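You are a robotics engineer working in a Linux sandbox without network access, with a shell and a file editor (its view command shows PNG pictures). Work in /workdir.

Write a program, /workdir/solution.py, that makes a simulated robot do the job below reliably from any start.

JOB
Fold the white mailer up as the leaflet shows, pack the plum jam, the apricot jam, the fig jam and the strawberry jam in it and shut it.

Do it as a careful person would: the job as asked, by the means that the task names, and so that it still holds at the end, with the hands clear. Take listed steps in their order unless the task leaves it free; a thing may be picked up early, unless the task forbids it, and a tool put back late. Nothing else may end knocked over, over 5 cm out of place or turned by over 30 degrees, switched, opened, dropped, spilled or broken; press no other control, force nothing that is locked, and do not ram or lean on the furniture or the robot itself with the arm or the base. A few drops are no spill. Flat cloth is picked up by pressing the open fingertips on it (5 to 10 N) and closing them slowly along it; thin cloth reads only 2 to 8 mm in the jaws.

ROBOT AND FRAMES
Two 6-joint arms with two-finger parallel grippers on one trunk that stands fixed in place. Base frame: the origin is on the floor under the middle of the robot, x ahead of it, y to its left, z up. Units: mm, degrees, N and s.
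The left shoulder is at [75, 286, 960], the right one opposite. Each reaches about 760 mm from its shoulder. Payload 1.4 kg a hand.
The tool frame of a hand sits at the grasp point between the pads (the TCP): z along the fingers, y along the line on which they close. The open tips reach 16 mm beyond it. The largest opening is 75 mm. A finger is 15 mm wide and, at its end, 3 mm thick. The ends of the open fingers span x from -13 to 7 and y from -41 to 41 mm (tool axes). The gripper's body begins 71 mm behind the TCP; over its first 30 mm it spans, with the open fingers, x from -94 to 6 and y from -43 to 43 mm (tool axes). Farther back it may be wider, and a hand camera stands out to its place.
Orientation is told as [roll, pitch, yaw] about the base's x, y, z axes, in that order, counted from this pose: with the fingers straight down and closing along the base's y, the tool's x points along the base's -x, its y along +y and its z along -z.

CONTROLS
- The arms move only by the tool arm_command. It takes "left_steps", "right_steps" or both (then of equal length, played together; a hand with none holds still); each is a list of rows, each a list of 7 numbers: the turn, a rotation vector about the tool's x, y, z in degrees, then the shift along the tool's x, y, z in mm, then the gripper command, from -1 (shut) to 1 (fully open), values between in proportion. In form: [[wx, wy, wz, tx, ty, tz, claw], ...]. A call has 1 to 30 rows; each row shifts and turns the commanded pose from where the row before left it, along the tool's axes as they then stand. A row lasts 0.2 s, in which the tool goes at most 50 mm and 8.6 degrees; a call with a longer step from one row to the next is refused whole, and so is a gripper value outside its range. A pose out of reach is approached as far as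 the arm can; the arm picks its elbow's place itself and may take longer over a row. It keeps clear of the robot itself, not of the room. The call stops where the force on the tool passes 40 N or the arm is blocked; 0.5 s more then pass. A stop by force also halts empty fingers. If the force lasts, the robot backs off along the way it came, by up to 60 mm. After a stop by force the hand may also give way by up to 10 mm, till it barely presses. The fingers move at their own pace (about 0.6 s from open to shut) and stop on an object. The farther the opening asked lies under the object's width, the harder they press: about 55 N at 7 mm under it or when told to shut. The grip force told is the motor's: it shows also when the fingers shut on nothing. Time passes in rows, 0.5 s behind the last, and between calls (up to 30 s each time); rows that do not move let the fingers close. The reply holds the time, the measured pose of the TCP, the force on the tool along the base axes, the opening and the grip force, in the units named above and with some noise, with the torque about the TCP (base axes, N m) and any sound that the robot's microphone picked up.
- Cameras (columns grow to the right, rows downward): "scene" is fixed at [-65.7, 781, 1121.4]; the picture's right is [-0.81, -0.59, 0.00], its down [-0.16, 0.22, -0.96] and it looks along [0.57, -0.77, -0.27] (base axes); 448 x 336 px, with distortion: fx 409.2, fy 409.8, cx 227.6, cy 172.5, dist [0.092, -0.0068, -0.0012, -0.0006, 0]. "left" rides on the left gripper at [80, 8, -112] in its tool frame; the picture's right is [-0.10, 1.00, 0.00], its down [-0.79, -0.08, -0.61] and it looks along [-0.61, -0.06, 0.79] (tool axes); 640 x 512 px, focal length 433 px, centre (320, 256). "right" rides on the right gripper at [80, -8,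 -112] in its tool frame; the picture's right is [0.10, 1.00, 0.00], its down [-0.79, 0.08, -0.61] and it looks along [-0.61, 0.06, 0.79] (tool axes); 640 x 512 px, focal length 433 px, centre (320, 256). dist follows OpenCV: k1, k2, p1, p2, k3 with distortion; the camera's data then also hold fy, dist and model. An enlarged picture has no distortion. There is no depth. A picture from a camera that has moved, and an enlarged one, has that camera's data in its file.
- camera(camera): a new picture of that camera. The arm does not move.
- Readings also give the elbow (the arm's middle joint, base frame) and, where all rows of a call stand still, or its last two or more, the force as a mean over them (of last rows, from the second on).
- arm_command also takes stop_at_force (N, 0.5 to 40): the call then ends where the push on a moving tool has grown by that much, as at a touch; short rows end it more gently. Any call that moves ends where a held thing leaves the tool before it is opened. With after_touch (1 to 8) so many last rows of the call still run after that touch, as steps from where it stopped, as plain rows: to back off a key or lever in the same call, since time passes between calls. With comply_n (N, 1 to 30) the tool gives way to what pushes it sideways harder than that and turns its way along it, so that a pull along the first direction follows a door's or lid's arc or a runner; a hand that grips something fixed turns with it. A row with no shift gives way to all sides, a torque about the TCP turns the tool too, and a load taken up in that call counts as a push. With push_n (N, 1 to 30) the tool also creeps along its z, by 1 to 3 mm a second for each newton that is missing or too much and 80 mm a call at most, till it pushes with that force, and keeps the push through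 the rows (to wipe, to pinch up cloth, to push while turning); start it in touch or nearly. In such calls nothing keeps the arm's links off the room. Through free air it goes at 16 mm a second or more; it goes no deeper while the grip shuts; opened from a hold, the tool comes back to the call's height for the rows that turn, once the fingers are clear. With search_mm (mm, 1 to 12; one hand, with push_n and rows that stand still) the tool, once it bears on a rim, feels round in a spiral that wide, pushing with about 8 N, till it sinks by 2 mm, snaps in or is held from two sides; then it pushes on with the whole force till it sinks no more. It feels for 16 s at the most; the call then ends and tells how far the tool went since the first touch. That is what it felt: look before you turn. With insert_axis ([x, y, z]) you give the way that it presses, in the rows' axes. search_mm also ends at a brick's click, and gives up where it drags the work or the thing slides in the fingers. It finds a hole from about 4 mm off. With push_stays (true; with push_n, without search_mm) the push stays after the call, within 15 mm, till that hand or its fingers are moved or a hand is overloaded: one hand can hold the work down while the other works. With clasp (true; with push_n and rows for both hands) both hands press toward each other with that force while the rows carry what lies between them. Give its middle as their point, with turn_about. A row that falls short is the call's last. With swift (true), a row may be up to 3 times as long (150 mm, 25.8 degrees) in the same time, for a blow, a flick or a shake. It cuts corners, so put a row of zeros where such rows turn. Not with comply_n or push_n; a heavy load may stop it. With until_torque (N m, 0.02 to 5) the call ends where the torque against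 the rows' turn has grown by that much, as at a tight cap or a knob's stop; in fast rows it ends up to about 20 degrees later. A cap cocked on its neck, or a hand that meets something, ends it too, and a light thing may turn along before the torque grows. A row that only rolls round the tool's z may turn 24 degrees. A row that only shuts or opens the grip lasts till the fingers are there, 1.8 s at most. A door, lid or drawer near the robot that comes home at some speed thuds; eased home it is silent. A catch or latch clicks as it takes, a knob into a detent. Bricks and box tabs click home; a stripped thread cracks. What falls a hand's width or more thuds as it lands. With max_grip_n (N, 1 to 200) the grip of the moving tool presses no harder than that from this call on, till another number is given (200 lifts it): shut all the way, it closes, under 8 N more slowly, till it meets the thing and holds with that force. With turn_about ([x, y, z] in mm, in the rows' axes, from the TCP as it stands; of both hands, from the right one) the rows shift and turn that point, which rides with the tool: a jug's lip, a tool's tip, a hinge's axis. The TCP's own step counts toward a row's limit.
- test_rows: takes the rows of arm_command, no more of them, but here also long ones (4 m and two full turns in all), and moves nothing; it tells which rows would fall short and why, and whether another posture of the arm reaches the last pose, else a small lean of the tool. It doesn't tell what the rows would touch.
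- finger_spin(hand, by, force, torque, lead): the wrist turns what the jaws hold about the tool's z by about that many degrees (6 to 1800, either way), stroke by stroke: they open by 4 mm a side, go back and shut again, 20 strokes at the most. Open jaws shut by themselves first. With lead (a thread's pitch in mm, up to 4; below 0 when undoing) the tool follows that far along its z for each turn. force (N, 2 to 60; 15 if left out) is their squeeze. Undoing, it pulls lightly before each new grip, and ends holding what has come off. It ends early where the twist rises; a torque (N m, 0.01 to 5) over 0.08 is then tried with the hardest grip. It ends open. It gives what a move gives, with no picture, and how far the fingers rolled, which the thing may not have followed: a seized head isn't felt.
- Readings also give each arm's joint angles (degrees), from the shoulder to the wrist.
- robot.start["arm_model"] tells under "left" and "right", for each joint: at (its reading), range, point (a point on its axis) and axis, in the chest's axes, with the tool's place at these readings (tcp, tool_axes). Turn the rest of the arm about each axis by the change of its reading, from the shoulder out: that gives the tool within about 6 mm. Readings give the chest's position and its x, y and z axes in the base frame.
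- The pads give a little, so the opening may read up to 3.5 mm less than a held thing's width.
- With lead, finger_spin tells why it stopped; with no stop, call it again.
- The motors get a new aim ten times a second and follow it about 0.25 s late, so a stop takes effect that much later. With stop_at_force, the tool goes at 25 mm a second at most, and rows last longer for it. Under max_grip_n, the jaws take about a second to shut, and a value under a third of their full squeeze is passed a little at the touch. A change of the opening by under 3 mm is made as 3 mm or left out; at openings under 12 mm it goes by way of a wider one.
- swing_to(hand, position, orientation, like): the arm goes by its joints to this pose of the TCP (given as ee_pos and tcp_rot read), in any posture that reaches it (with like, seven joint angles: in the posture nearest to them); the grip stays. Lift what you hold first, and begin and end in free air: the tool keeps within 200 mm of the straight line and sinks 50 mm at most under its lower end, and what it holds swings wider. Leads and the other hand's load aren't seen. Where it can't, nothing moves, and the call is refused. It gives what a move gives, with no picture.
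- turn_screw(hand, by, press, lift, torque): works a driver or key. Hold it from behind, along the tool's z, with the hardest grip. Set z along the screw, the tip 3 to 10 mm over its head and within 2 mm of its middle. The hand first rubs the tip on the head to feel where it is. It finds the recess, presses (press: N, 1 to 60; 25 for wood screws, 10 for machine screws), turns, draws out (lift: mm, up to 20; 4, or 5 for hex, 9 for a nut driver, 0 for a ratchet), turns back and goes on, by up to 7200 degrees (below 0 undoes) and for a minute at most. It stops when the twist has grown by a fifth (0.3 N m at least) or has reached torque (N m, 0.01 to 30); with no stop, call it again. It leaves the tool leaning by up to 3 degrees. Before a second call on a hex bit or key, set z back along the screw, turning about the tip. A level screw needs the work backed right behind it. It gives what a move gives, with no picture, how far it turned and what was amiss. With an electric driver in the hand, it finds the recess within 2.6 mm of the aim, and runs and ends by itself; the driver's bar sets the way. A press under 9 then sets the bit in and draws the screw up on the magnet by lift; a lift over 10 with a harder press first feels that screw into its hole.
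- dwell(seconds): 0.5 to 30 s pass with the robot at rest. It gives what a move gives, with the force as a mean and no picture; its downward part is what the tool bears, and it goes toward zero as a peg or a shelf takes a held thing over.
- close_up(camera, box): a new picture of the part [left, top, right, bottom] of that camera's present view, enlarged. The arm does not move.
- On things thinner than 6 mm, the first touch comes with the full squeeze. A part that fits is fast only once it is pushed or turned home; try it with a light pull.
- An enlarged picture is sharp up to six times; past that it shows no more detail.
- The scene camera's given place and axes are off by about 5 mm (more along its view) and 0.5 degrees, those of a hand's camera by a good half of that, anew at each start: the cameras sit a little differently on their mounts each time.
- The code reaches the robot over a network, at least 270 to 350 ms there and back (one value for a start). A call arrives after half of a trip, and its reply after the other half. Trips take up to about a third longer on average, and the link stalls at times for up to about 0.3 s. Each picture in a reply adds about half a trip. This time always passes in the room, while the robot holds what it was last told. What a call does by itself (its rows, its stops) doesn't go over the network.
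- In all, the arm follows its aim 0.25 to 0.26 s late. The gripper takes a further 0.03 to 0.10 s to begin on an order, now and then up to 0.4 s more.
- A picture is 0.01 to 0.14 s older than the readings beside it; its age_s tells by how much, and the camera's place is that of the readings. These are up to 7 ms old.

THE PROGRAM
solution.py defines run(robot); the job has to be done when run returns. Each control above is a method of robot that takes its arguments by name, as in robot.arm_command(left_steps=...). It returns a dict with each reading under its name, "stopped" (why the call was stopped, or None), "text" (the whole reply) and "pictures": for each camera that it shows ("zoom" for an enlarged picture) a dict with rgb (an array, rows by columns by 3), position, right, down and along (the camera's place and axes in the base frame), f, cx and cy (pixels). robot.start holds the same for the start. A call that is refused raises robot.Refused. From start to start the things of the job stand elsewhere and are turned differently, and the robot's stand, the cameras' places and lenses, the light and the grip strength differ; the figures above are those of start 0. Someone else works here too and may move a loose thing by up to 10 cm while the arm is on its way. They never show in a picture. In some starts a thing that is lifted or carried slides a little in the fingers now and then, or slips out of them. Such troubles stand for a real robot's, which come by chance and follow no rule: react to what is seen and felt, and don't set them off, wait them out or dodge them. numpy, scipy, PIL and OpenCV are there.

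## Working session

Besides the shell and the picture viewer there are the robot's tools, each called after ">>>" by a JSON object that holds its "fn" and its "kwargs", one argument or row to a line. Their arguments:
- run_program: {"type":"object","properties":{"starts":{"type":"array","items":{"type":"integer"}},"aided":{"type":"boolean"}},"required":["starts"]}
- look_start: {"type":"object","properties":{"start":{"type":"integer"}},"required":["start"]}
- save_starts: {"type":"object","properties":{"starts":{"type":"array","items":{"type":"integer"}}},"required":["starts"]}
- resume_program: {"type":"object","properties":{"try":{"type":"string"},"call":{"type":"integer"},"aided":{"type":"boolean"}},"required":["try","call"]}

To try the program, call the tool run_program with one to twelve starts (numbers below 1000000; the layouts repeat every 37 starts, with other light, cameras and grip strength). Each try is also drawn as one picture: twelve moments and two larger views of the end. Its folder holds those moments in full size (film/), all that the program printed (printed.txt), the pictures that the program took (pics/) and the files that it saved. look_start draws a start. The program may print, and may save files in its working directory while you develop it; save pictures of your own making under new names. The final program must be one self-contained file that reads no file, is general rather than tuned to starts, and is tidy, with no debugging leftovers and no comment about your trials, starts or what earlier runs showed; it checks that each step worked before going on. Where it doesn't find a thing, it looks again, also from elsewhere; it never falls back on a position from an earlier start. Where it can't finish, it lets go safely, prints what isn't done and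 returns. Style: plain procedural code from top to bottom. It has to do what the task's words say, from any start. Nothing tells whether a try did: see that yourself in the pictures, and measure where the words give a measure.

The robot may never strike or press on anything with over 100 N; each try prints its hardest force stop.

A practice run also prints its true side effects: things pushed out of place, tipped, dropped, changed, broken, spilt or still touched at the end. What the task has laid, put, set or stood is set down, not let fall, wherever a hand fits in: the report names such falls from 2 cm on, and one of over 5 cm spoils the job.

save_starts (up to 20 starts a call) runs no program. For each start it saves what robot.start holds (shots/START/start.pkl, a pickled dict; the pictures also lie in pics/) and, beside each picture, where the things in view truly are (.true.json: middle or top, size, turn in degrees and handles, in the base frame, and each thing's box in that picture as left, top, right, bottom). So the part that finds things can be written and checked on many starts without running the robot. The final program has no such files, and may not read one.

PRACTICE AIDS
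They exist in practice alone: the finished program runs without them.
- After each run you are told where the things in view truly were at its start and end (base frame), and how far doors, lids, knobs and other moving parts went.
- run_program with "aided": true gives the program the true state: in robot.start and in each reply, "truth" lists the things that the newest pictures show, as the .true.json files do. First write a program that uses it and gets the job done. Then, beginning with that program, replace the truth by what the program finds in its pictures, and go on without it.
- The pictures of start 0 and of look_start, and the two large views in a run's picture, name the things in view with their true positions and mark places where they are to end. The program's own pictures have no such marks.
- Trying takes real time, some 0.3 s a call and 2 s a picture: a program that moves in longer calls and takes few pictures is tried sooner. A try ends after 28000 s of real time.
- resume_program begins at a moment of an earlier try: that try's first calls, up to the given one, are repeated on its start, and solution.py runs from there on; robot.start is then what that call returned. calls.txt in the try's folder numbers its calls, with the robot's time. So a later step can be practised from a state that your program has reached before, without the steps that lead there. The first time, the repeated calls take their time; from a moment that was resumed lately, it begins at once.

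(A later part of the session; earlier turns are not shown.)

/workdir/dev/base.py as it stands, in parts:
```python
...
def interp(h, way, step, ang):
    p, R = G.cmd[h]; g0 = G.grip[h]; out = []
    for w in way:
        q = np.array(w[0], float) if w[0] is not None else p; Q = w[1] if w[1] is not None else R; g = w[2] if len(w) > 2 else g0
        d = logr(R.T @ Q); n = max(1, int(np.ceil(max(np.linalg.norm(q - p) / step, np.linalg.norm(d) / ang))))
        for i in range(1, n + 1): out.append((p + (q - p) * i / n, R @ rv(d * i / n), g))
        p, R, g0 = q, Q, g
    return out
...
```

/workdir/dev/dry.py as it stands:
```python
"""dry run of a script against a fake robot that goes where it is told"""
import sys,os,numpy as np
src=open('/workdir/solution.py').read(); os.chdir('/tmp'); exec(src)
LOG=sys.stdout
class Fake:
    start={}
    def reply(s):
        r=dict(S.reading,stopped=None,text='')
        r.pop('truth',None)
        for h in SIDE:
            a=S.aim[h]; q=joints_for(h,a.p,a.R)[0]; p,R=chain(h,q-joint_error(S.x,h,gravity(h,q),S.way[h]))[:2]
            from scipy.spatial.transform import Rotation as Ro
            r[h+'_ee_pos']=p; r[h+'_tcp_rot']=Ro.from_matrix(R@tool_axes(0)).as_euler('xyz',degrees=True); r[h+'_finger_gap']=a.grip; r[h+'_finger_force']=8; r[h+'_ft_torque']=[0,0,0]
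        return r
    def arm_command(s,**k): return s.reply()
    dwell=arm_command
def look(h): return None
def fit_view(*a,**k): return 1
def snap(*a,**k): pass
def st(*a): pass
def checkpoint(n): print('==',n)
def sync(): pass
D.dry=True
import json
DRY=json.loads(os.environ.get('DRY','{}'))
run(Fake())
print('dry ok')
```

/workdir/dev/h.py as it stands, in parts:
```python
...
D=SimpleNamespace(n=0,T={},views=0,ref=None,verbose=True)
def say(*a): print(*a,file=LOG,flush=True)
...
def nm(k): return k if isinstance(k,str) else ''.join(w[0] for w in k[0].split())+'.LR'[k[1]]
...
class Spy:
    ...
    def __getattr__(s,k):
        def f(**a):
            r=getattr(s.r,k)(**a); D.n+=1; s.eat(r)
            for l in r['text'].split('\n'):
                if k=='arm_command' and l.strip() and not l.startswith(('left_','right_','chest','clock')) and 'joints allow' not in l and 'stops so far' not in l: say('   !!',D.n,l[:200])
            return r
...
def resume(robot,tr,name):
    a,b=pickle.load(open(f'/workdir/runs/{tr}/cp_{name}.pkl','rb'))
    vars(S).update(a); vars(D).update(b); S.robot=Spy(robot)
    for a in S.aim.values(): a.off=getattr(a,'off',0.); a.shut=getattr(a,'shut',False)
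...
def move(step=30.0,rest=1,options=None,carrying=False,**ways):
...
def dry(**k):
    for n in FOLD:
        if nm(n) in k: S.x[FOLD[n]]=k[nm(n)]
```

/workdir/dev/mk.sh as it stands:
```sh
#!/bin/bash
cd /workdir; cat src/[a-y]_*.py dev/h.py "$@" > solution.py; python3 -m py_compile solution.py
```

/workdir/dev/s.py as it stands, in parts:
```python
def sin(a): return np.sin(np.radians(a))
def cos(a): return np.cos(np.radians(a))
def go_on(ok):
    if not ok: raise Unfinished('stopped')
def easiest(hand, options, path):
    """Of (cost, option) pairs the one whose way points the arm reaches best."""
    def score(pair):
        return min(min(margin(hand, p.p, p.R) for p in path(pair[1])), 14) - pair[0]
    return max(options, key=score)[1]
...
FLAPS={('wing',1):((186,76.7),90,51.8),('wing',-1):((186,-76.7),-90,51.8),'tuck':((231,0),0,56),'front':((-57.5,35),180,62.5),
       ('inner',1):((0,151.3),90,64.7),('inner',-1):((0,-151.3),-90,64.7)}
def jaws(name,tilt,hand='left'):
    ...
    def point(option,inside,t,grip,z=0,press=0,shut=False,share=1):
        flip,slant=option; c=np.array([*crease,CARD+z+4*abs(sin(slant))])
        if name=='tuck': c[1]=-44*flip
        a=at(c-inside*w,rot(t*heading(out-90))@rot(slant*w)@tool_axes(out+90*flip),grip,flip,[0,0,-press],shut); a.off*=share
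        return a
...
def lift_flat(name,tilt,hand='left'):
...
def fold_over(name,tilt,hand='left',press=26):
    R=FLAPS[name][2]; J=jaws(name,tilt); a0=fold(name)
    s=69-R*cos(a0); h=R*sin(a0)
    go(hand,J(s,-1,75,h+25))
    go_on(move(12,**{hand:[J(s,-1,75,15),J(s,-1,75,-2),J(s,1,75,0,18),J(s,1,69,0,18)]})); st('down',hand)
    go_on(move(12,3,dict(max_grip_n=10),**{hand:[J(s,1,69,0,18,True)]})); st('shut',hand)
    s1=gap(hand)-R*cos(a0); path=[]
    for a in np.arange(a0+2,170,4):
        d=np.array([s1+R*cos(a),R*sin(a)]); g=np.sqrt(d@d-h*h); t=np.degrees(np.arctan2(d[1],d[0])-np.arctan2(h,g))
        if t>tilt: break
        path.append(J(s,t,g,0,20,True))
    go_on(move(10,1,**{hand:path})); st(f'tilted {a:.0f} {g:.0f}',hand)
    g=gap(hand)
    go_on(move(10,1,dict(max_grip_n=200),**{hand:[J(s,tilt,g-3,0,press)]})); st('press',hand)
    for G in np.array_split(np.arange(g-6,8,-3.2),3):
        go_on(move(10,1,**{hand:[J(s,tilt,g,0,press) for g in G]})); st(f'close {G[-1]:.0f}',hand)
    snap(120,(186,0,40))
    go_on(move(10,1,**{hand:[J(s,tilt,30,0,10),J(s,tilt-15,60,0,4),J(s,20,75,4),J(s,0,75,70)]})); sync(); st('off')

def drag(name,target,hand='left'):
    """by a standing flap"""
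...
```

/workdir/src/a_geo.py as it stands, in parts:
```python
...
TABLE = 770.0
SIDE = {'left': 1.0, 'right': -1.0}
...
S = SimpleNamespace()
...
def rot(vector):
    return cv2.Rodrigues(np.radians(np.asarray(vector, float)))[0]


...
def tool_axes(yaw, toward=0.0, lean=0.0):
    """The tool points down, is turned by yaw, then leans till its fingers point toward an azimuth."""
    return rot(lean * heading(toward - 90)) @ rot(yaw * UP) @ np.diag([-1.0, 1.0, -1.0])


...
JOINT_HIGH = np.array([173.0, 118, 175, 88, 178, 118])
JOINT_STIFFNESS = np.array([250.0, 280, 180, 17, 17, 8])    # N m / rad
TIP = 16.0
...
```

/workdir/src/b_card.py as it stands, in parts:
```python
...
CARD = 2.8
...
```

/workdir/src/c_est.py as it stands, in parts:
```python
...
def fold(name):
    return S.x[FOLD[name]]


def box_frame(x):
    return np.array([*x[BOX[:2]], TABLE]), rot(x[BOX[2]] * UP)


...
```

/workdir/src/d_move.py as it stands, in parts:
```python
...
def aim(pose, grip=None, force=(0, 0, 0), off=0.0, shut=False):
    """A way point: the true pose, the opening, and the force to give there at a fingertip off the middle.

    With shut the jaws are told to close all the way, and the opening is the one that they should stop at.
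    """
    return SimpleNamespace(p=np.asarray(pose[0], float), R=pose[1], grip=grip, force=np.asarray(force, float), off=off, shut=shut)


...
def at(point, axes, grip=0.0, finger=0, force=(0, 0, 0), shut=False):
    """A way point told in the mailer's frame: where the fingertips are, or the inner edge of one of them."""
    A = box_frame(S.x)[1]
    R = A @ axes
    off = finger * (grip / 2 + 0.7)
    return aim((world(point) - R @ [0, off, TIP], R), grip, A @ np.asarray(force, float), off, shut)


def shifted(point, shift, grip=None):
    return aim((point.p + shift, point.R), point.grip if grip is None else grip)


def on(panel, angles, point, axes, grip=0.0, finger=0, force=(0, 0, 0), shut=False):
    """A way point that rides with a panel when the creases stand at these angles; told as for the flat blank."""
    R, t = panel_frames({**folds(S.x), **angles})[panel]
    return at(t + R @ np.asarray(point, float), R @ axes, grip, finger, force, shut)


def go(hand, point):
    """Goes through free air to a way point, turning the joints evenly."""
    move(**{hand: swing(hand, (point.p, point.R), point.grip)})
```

```bash
cd /workdir; python3 - <<'E'
p='src/a_geo.py'; s=open(p).read(); s=s.replace("[250.0, 280, 180, 17, 17, 8]","[300.0, 330, 260, 14, 14, 8]"); open(p,'w').write(s)
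p='dev/h.py'; s=open(p).read()
s=s.replace("say('   !!',D.n,l[:200])","say('   !!',D.n,l[:90],*([r['left_contact_force'],r['right_contact_force']] if 'limit' in l else []))")
open(p,'w').write(s)
p='dev/s.py'; s=open(p).read()
s=s.replace("c[1]=-44*flip","c[1]=-30*flip")
s=s.replace("""    for G in np.array_split(np.arange(g-6,8,-3.2),3):
        go_on(move(10,1,**{hand:[J(s,tilt,g,0,press) for g in G]})); st(f'close {G[-1]:.0f}',hand)
    snap(120,(186,0,40))
""","""    go_on(move(10,2,**{hand:[J(s,tilt,g,0,press) for g in np.arange(g-6,7,-3.2)]})); st('closed',hand)
""")
s+='''
def press_over(name,peak,hand='left',press=24):
    R=FLAPS[name][2]; J=jaws(name,35); a0=fold(name); s=min(R+6,68-R*cos(a0))
    go(hand,J(s,0,75,R+25))
    go_on(move(12,**{hand:[J(s,0,75,15),J(s,0,75,-2),J(s,3,75,0,16)]})); st(f'down {s:.0f}',hand)
    path=[J(s,12,s+8,0,18),J(s,25,s+2,0,20)]
    for a in np.linspace(125,peak,9):
        r=np.interp(a,[125,170],[0.6*s,R-11]); d=np.array([s+r*cos(a)+2*sin(a),r*sin(a)-2*cos(a)-1.4])
        path.append(J(s,np.degrees(np.arctan2(d[1],d[0])),np.hypot(*d)-1,0,press,False,0 if a>140 else 1))
    go_on(move(10,**{hand:path[:5]})); st('half',hand)
    go_on(move(10,4,**{hand:path[5:]})); st('peak',hand)
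    go_on(move(14,**{hand:[J(s,30,35,0,14),J(s,25,s,0,6),J(s,8,75,2),J(s-5,0,75,R+25)]})); sync(); st('off')
def hold(hand,spot,azimuths,leans,press=20,grip=0,side=(0,0)):
    P=np.array([*spot,CARD])
    point=lambda o,z=0,F=(0,0,0): at(P+[0,0,z],tool_axes(o[0],o[0],o[1]),grip,0,F)
    o=easiest(hand,[(i+j,(a,l)) for i,a in enumerate(azimuths) for j,l in enumerate(leans)],lambda o:[point(o),point(o,90)]); say('holder',o)
    go(hand,shifted(point(o,110),box_frame(S.x)[1]@[0,60*SIDE[hand],0]))
    go_on(move(15,**{hand:[point(o,90),point(o,12),point(o,-2),point(o,0,[*side,-press])]})); st('hold',hand)
    D.hold=(hand,P,tool_axes(o[0],o[0],o[1]),grip,press)
def bear(side):
    hand,P,ax,grip,press=D.hold
    return at(P,ax,grip,0,[*side,-press])
def unhold():
    hand,P,ax,grip,press=D.hold
    move(15,**{hand:[at(P+[0,0,4],ax,grip),at(P+[0,0,90],ax,grip),at(P+[0,170*SIDE[hand],140],ax,grip)]})
def back_wall():
    W=('wing',1)
    def G(sl,b,e,w=55,r=28,g=2,shut=True,F=(0,0)): return on(W,{'back':b,'lid':e-b,W:w},[182,76.7+r,0],rot([0,0,sl])@tool_axes(0,-90,90),g,shut=shut,force=[F[0],0,F[1]])
    w0=fold(W)
    sl=easiest('left',[(abs(sl-10)/6,sl) for sl in range(-10,41,5)],lambda sl:[G(sl,0,0,w0,80),G(sl,0,0,w0),G(sl,0,0),G(sl,60,48),G(sl,165,50),G(sl,82,22,w0,80)]); say('slant',sl)
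    go('left',G(sl,0,0,w0,100,40,False))
    hold('right',(-50,-5),(75,65,55),(38,42,46),24,70)
    go_on(move(15,left=[G(sl,0,0,w0,28,40,False)]))
    go_on(move(10,3,left=[G(sl,0,0,w0)])); st('grip','left')
    for P in ([(0,0,0,0),(10,10,0,1),(20,20,0,1),(30,28,-1,1),(45,40,-3,1),(60,48,-5,0)],[(75,50,-7,-2),(90,50,-8,-4),(105,50,-8,-7),(120,50,-7,-9)],[(135,50,-5,-12),(150,48,-3,-14),(165,45,-1,-18)]):
        go_on(move(12,left=[G(sl,b,e,F=F) for b,e,*F in P],right=[bear((-P[-1][2],0))])); st(P[-1],'left')
    S.robot.dwell(seconds=10); st('held','left')
    move(12,left=[G(sl,b,e) for b,e in [(150,45),(135,40),(120,35),(100,28)]]+[G(sl,82,20,w0)],right=[bear((0,0))])
    move(12,2,left=[G(sl,82,20,w0,28,40,False),G(sl,82,20,w0,28,40,False),G(sl,82,20,w0,95,40,False)]); dry(back=82,lid=-62,beL=-37,beR=-37); sync(); st('off','left')
    unhold()
def front_wall():
    def arc(a,f=0,r=50,t=25,o=3.4):
        c,s=cos(a),sin(a)
        return at([-57.5-r*c-o*s,42,1.4+r*s-o*c],rot([-22,0,0])@tool_axes(-90,0,t),0,0,(f*s,0,f*c))
    go('left',shifted(arc(8,r=80),[0,0,50]))
    hold('right',(26,-55),(90,80,70),(38,42,46),22,26,(-3,0))
    go_on(move(10,left=[arc(7,r=78),arc(8,r=56)])); st('under','left')
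    for A in ((12,20,30,45),(60,75,90,105,120),(135,150,160)):
        go_on(move(8,left=[arc(a,4+max(0,a-90)/6,r=max(50,58-a/4)) for a in A])); st(A[-1],'left')
    move(10,left=[arc(a) for a in (150,135,120,105,90,75)]+[shifted(arc(70),[0,0,60])]); unhold(); dry(front=86,feL=-30,feR=-30); sync(); st('off')
def ear(hand,k):
    s=SIDE[hand]; wall='back' if k>0 else 'front'; name=(wall+' ear',int(s)); ax=tool_axes(90*s,-90*s,42); finger=int(k*s)
    lean=90-fold(wall); u0=57.5+36*np.tan(np.radians(lean)); a0=fold(name)
    def A(du,dv,g,z=36,F=(0,0)): return at([k*(u0+du),s*(84.8+dv),z],ax,g,finger,[k*F[0],s*F[1],0])
    back=max(52*sin(-a0),0)+14
    go(hand,A(back,75,20,110))
    go_on(move(15,**{hand:[A(back,75,20),A(back,32,20)]})); st('behind',hand)
    arc=lambda a,r,g,f: A(-r*sin(a)+3*cos(a),r*cos(a)+2*sin(a),g,36,(-f*cos(a),-f*sin(a)))
    go_on(move(10,**{hand:[A(5,32,30,36,(-3,0))]+[arc(a,33,g,3+a/40) for a,g in ((15,36),(30,42),(45,48),(60,52),(75,54),(90,54))]})); st(90,hand)
    go_on(move(8,**{hand:[arc(a,33,g,3+a/30) for a,g in ((105,53),(120,50),(133,44))]})); st(133,hand)
    go_on(move(6,3,**{hand:[A(-20,-22,27,36,(0,-5)),A(-14,-22,17,36,(0,-3)),A(-9,-22,10,36,(0,-2))]})); st('pinch',hand)
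    move(10,**{hand:[A(-22,-22,36),arc(120,33,50,0),arc(90,33,54,0),arc(65,36,54,0),A(-30,60,54,60),A(-30,70,54,110)]}); dry(**{nm(name):88}); sync(); st('off')
def ears(hand):
    s=SIDE[hand]; other='right' if s>0 else 'left'
    move(**{hand:[shifted(S.aim[hand],[0,0,max(0,TABLE+130-S.aim[hand].p[2])])]}); go(hand,at([-40,170*s,130],tool_axes(90*s,-90*s,42),20))
    hold(other,(0,-60 if s>0 else 20),[90*s-d for d in (0,10,20,30)],(38,42,46) if s>0 else (34,),22,60)
    ear(hand,-1); ear(hand,1); unhold()
'''
open(p,'w').write(s)
E
cat > dev/e8.py <<'E'
def run(robot):
    resume(robot,'033_start35','w'); sync()
    try:
        drag(('wing',1),(365,200,25))
        for s in (1,-1): press_over(('wing',s),168); dry(**{nm(('wing',s)):92})
        drag(('wing',1),(365,200,50)); checkpoint('w')
        lift_flat('tuck',54); dry(tuck=25); fold_over('tuck',54); dry(tuck=78); press_over('tuck',180); dry(tuck=96); press_over('tuck',180); checkpoint('t')
        drag(('wing',1),(390,200,5))
        lift_flat(('inner',1),54); lift_flat(('inner',-1),54); dry(iL=13,iR=13,tL=10,tR=10); snap(200,(60,0,30)); checkpoint('s')
        back_wall(); snap(200); checkpoint('back')
        lift_flat('front',38); dry(front=14); front_wall(); snap(200); checkpoint('front')
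        ears('left'); snap(150); ears('right'); snap(150); checkpoint('ears')
    except Unfinished as e: say('UNFINISHED',e)
E
dev/mk.sh dev/s.py dev/e8.py; python3 dev/dry.py
```

```text
drag (-1, -15)
wL option (-1, -15)
wR option (1, 20)
   near 83 {'l body-wL': 1}
drag (-1, -5)
== w
tuck option (-1, -5)
  try -2 18 60.0 59.882414243514596
tuck option (-1, -5)
tuck option (-1, -5)
tuck option (-1, -5)
== t
drag (-1, -15)
iL option (-1, 0)
  try -2 18 68.7 68.5810741478157
iR option (1, 0)
  try -2 18 68.7 68.5810741478157
== s
slant 15
holder (75, 38)
== back
front option (-1, 25)
  try -2 18 66.5 66.38137984286648
   near 150 {'l stand': -16}
holder (90, 38)
   near 153 {'r body-wR': -1, 'r cam-iR': -1}
   near 154 {'r body-wR': -1, 'r cam-iR': 1}
   margin left [244.3 234.9 791. ] (array([ 26.2, -19.7, 175.5,  -8.5,  85.9, -52.6]), np.float64(433.68797551884273))
   near 155 {'r body-wR': -1, 'r cam-iR': 1}
   near 156 {'r body-wR': -1, 'r cam-iR': 1}
   near 157 {'r body-wR': -1, 'r cam-iR': 1}
   near 158 {'r body-wR': -1, 'r cam-iR': 1}
   near 159 {'r body-wR': -1, 'r cam-iR': 1}
== front
holder (90.0, 38)
   near 165 {'r cam-iR': -1}
   near 166 {'r cam-iR': -1}
   near 167 {'r cam-iR': -1}
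   near 168 {'r cam-iR': -1}
   near 169 {'r cam-iR': -1}
   near 170 {'r cam-iR': -1}
   near 171 {'r cam-iR': -1}
   near 172 {'r cam-iR': -1}
   margin left [493.2 380.2 891.9] (array([-28. ,  61. ,  50.2,  88.3,  52. ,  60.3]), np.float64(25.799621822490167))
   near 173 {'r cam-iR': -1}
   margin left [493.2 380.2 877.1] (array([-28. ,  61.8,  52. ,  85.6,  52. ,  60.3]), np.float64(28.475821994033595))
   near 174 {'r cam-iR': -1}
   near 175 {'r cam-iR': -1}
   near 176 {'r cam-iR': -1}
   near 177 {'r cam-iR': -1}
   near 178 {'r cam-iR': -1}
   margin right [365.9  16.5 911.9] (array([ 28.5,  22.3, 112. ,  25.8,  52.2, 120.4]), np.float64(178.40538558469262))
UNFINISHED the right arm cannot reach where it has to go
dry ok
```

```bash
cd /workdir; ls; ls src dev; wc -l src/*.py dev/*.py; cat src/a_geo.py src/b_card.py
```

```text
__pycache__
dev
pics
runs
shots
solution.py
src
start0
summ.py
dev:
base.py
bf.py
cal1.py
cal2.py
cal3.py
card.py
comp.py
dry.py
e1.py
e2.py
e3.py
e4.py
e5.py
e6.py
e7.py
e8.py
e9.py
h.py
kin.py
kinfit.py
last.sh
lay.py
mk.sh
mont.py
off.py
rect.py
s.py
s_old.py
vis0.py
x.py

src:
a_geo.py
b_card.py
c_est.py
d_move.py
e_find.py
  102 src/a_geo.py
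   89 src/b_card.py
  285 src/c_est.py
  137 src/d_move.py
   38 src/e_find.py
   67 dev/base.py
   21 dev/bf.py
   18 dev/cal1.py
   62 dev/cal2.py
   74 dev/cal3.py
   58 dev/card.py
   22 dev/comp.py
   27 dev/dry.py
   16 dev/e1.py
   23 dev/e2.py
   12 dev/e3.py
   25 dev/e4.py
   10 dev/e5.py
   20 dev/e6.py
    7 dev/e7.py
   13 dev/e8.py
   16 dev/e9.py
  135 dev/h.py
   38 dev/kin.py
   16 dev/kinfit.py
   19 dev/lay.py
   13 dev/mont.py
    8 dev/off.py
   14 dev/rect.py
  142 dev/s.py
   63 dev/s_old.py
   40 dev/vis0.py
   41 dev/x.py
 1671 total
"""Folds a roll-end mailer from its flat blank, packs four jars of jam in it and shuts it.

Units are mm, degrees and N. A pose is a pair (TCP position, tool axes).
"""
import re
from types import SimpleNamespace

import cv2
import numpy as np

TABLE = 770.0
SIDE = {'left': 1.0, 'right': -1.0}
UP = np.array([0.0, 0.0, 1.0])
S = SimpleNamespace()


class Unfinished(Exception):
    """A step of the job could not be done."""


# ---------------------------------------------------------------- geometry

def rot(vector):
    return cv2.Rodrigues(np.radians(np.asarray(vector, float)))[0]


def rot_vector(R):
    return np.degrees(cv2.Rodrigues(R)[0][:, 0])


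def heading(azimuth):
    return np.array([np.cos(np.radians(azimuth)), np.sin(np.radians(azimuth)), 0.0])


def wrapped(angle):
    return (angle + 180.0) % 360.0 - 180.0


def tool_axes(yaw, toward=0.0, lean=0.0):
    """The tool points down, is turned by yaw, then leans till its fingers point toward an azimuth."""
    return rot(lean * heading(toward - 90)) @ rot(yaw * UP) @ np.diag([-1.0, 1.0, -1.0])


# ---------------------------------------------------------------- the arms

JOINT_LOW = np.array([-148.0, -88, 2, -88, 2, -118])
JOINT_HIGH = np.array([173.0, 118, 175, 88, 178, 118])
JOINT_STIFFNESS = np.array([300.0, 330, 260, 14, 14, 8])    # N m / rad
TIP = 16.0


def joints_for(hand, p, R):
    """The joint angles of a pose, and the reach that is to spare there."""
    s = SIDE[hand]
    z = R[:, 2]
    wrist = p - 166.3 * z - 44.0 * R[:, 0] - [60, 300 * s, 960]
    azimuth = np.arctan2(wrist[1], wrist[0])
    out = heading(np.degrees(azimuth))
    pitch = np.arctan2(-z[2], z @ out)
    swing = np.arcsin(np.clip(z @ np.cross(UP, out), -1, 1))
    back = -(out * np.sin(pitch) + UP * np.cos(pitch))
    roll = np.arctan2(np.cross(back, R[:, 0]) @ z, back @ R[:, 0])
    r, h = wrist @ out - 20 - 74 * np.cos(pitch), wrist[2] + 74 * np.sin(pitch)
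    upper, fore = 264.0, 252.24
    d = np.clip(np.hypot(r, h), 30, upper + fore - 1e-6)
    shoulder = np.arctan2(r, h) - np.arccos((upper ** 2 + d ** 2 - fore ** 2) / (2 * upper * d))
    elbow = np.pi - np.arccos((upper ** 2 + fore ** 2 - d ** 2) / (2 * upper * fore)) + np.arctan2(60, 245)
    q = [-s * azimuth, shoulder, elbow, pitch - shoulder - elbow + np.pi / 2, np.pi / 2 + s * swing, -s * roll]
    return np.degrees(q), upper + fore - np.hypot(r, h)


def margin(hand, p, R):
    q, spare = joints_for(hand, p, R)
    return min(np.min(q - JOINT_LOW), np.min(JOINT_HIGH - q), spare)


def chain(hand, q):
    """The pose at these joint angles, with each joint's axis and a point on it."""
    s = SIDE[hand]
    offsets = ([60, 300 * s, 960], [20, 0, 0], [0, 0, 264], [245, 0, 60], [74, 0, 0], [0, 0, 0])
    own_axes = ([0, 0, -s], [0, 1, 0], [0, 1, 0], [0, 1, 0], [0, 0, s], [-s, 0, 0])
    p, A, points, axes = np.zeros(3), np.eye(3), [], []
    for offset, axis, angle in zip(offsets, np.array(own_axes, float), q - [0, 0, 90, 0, 90, 0]):
        p = p + A @ offset
        points.append(p)
        axes.append(A @ axis)
        A = A @ rot(axis * angle)
    R = A @ [[0, 0, 1], [0, 1, 0], [-1, 0, 0]]
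    return p + R @ [44, 0, 166.3], R, np.array(points), np.array(axes)


def torques(points, axes, at, force):
    """The joint torques in N m that a force at a point gives."""
    return np.sum(axes * np.cross(at - points, force), axis=1) / 1000


def gravity(hand, q):
    p, R, points, axes = chain(hand, q)
    masses = ((1.0, points[2], 1), (0.8, points[3], 2), (0.4, points[4], 3), (0.7, p + R @ [-44, 0, -100], 5))
    return sum(torques(points, axes, at, -9.81 * m * UP) * (np.arange(6) <= last) for m, at, last in masses)


# ---------------------------------------------------------------- the mailer
# Its own frame: u runs from the front wall to the lid, v to the left, z up, from the middle of the floor.

CARD = 2.8


def mirrored(points, su=1, sv=1):
    return [(su * u, sv * v) for u, v in points]


def symmetric(half):
    return half + mirrored(half[::-1], sv=-1)


def die_line():
    """For each panel its parent, a point on its crease, the way it lies from there, and its outline."""
    notch = [(-120 + 10.5 * np.cos(a), 10.5 * np.sin(a)) for a in np.radians([15, 45, 70, 90])]
    corner = [(265 + 22 * np.sin(a), 49.5 + 22 * np.cos(a)) for a in np.radians([0, 22, 45, 68, 90])]
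    ear = [(59, 84.8), (59, 132), (63, 136.3), (100, 136.3), (114.3, 113), (117, 84.8)]
    wing = [(122, 76.7), (123.5, 89), (131, 102), (145, 115), (169, 128.5), (203, 128.5), (222, 76.7)]
    panels = {
        'floor': (None, (0, 0), (0, 0), symmetric([(-57.5, 88.2), (57.5, 88.2)])),
        'front': ('floor', (-57.5, 0), (-1, 0), symmetric(notch + [(-120, 84.8), (-57.5, 84.8)])),
        'back': ('floor', (57.5, 0), (1, 0), symmetric([(57.5, 84.5), (120.5, 84.5)])),
        'lid': ('back', (120.5, 0), (1, 0), symmetric([(120.5, 76.7), (231, 76.7)])),
        'tuck': ('lid', (231, 0), (1, 0), symmetric([(231, 71.5)] + corner))}
    for s in (1, -1):
        strips = (('outer', 'floor', 88.2, 57.5, 151.3, 57.5), ('top', ('outer', s), 151.3, 53.8, 158, 53.5),
                  ('inner', ('top', s), 158, 53.5, 216, 50.5))
        for name, parent, v0, u0, v1, u1 in strips:
            panels[name, s] = (parent, (0, v0 * s), (0, s), mirrored([(-u0, v0), (-u1, v1), (u1, v1), (u0, v0)], sv=s))
        panels['front ear', s] = ('front', (0, 84.8 * s), (0, s), mirrored(ear, -1, s))
        panels['back ear', s] = ('back', (0, 84.8 * s), (0, s), mirrored(ear, 1, s))
        panels['wing', s] = ('lid', (0, 76.7 * s), (0, s), mirrored(wing, 1, s))
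    return panels


PANELS = die_line()
CREASES = list(PANELS)[1:]
SLOTS = [mirrored([(18, 79.5), (18, 83.5), (41, 83.5), (41, 79.5)], su, sv) for su in (1, -1) for sv in (1, -1)]


def panel_frames(folds):
    """For each panel (R, t), which take (u, v, height over the card's mid-plane) into the mailer's frame."""
    frames = {'floor': (np.eye(3), CARD / 2 * UP)}
    for name in CREASES:
        parent, at, way, _ = PANELS[name]
        R, t = frames[parent]
        Q, at = rot(np.array([way[1], -way[0], 0.0]) * folds.get(name, 0.0)), np.array([*at, 0.0])
        frames[name] = (R @ Q, t + R @ (at - Q @ at))
    return frames


def within(outline, point):
    return cv2.pointPolygonTest(np.float32(outline), (float(point[0]), float(point[1])), False) >= 0


def edge_samples(step=5.0):
    """Rows of (panel number, u, v, outward normal, whether it is a cut edge) along every panel's outline."""
    rows = []
    for k, (name, (_, _, _, outline)) in enumerate(PANELS.items()):
        for ring in [outline] + (SLOTS if name == 'floor' else []):
            corners = np.array(ring, float)
            for a, b in zip(corners, np.roll(corners, -1, axis=0)):
                length = np.linalg.norm(b - a)
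                if length < step:
                    continue
                normal = np.array([b[1] - a[1], a[0] - b[0]]) / length
                if within(ring, (a + b) / 2 + 0.3 * normal) == (ring is outline):
                    normal = -normal
                for share in (np.arange(length // step) + 0.5) / (length // step):
                    point = a + (b - a) * share
                    joined = ring is outline and any(within(p[3], point + 0.4 * normal) for p in PANELS.values())
                    rows.append([k, *point, *normal, not joined])
    return np.array(rows)


def panel_raster():
    """The panel number at each half millimetre of the blank, from u = -130 and v = -230; 255 is air."""
    raster = np.full((920, 860), 255, np.uint8)
    for k, outline in [*enumerate(p[3] for p in PANELS.values()), *((255, slot) for slot in SLOTS)]:
        cv2.fillPoly(raster, [np.int32(np.round((np.array(outline) + [130, 230]) * 2))], k)
    return raster


EDGES = edge_samples()
RASTER = panel_raster()
```

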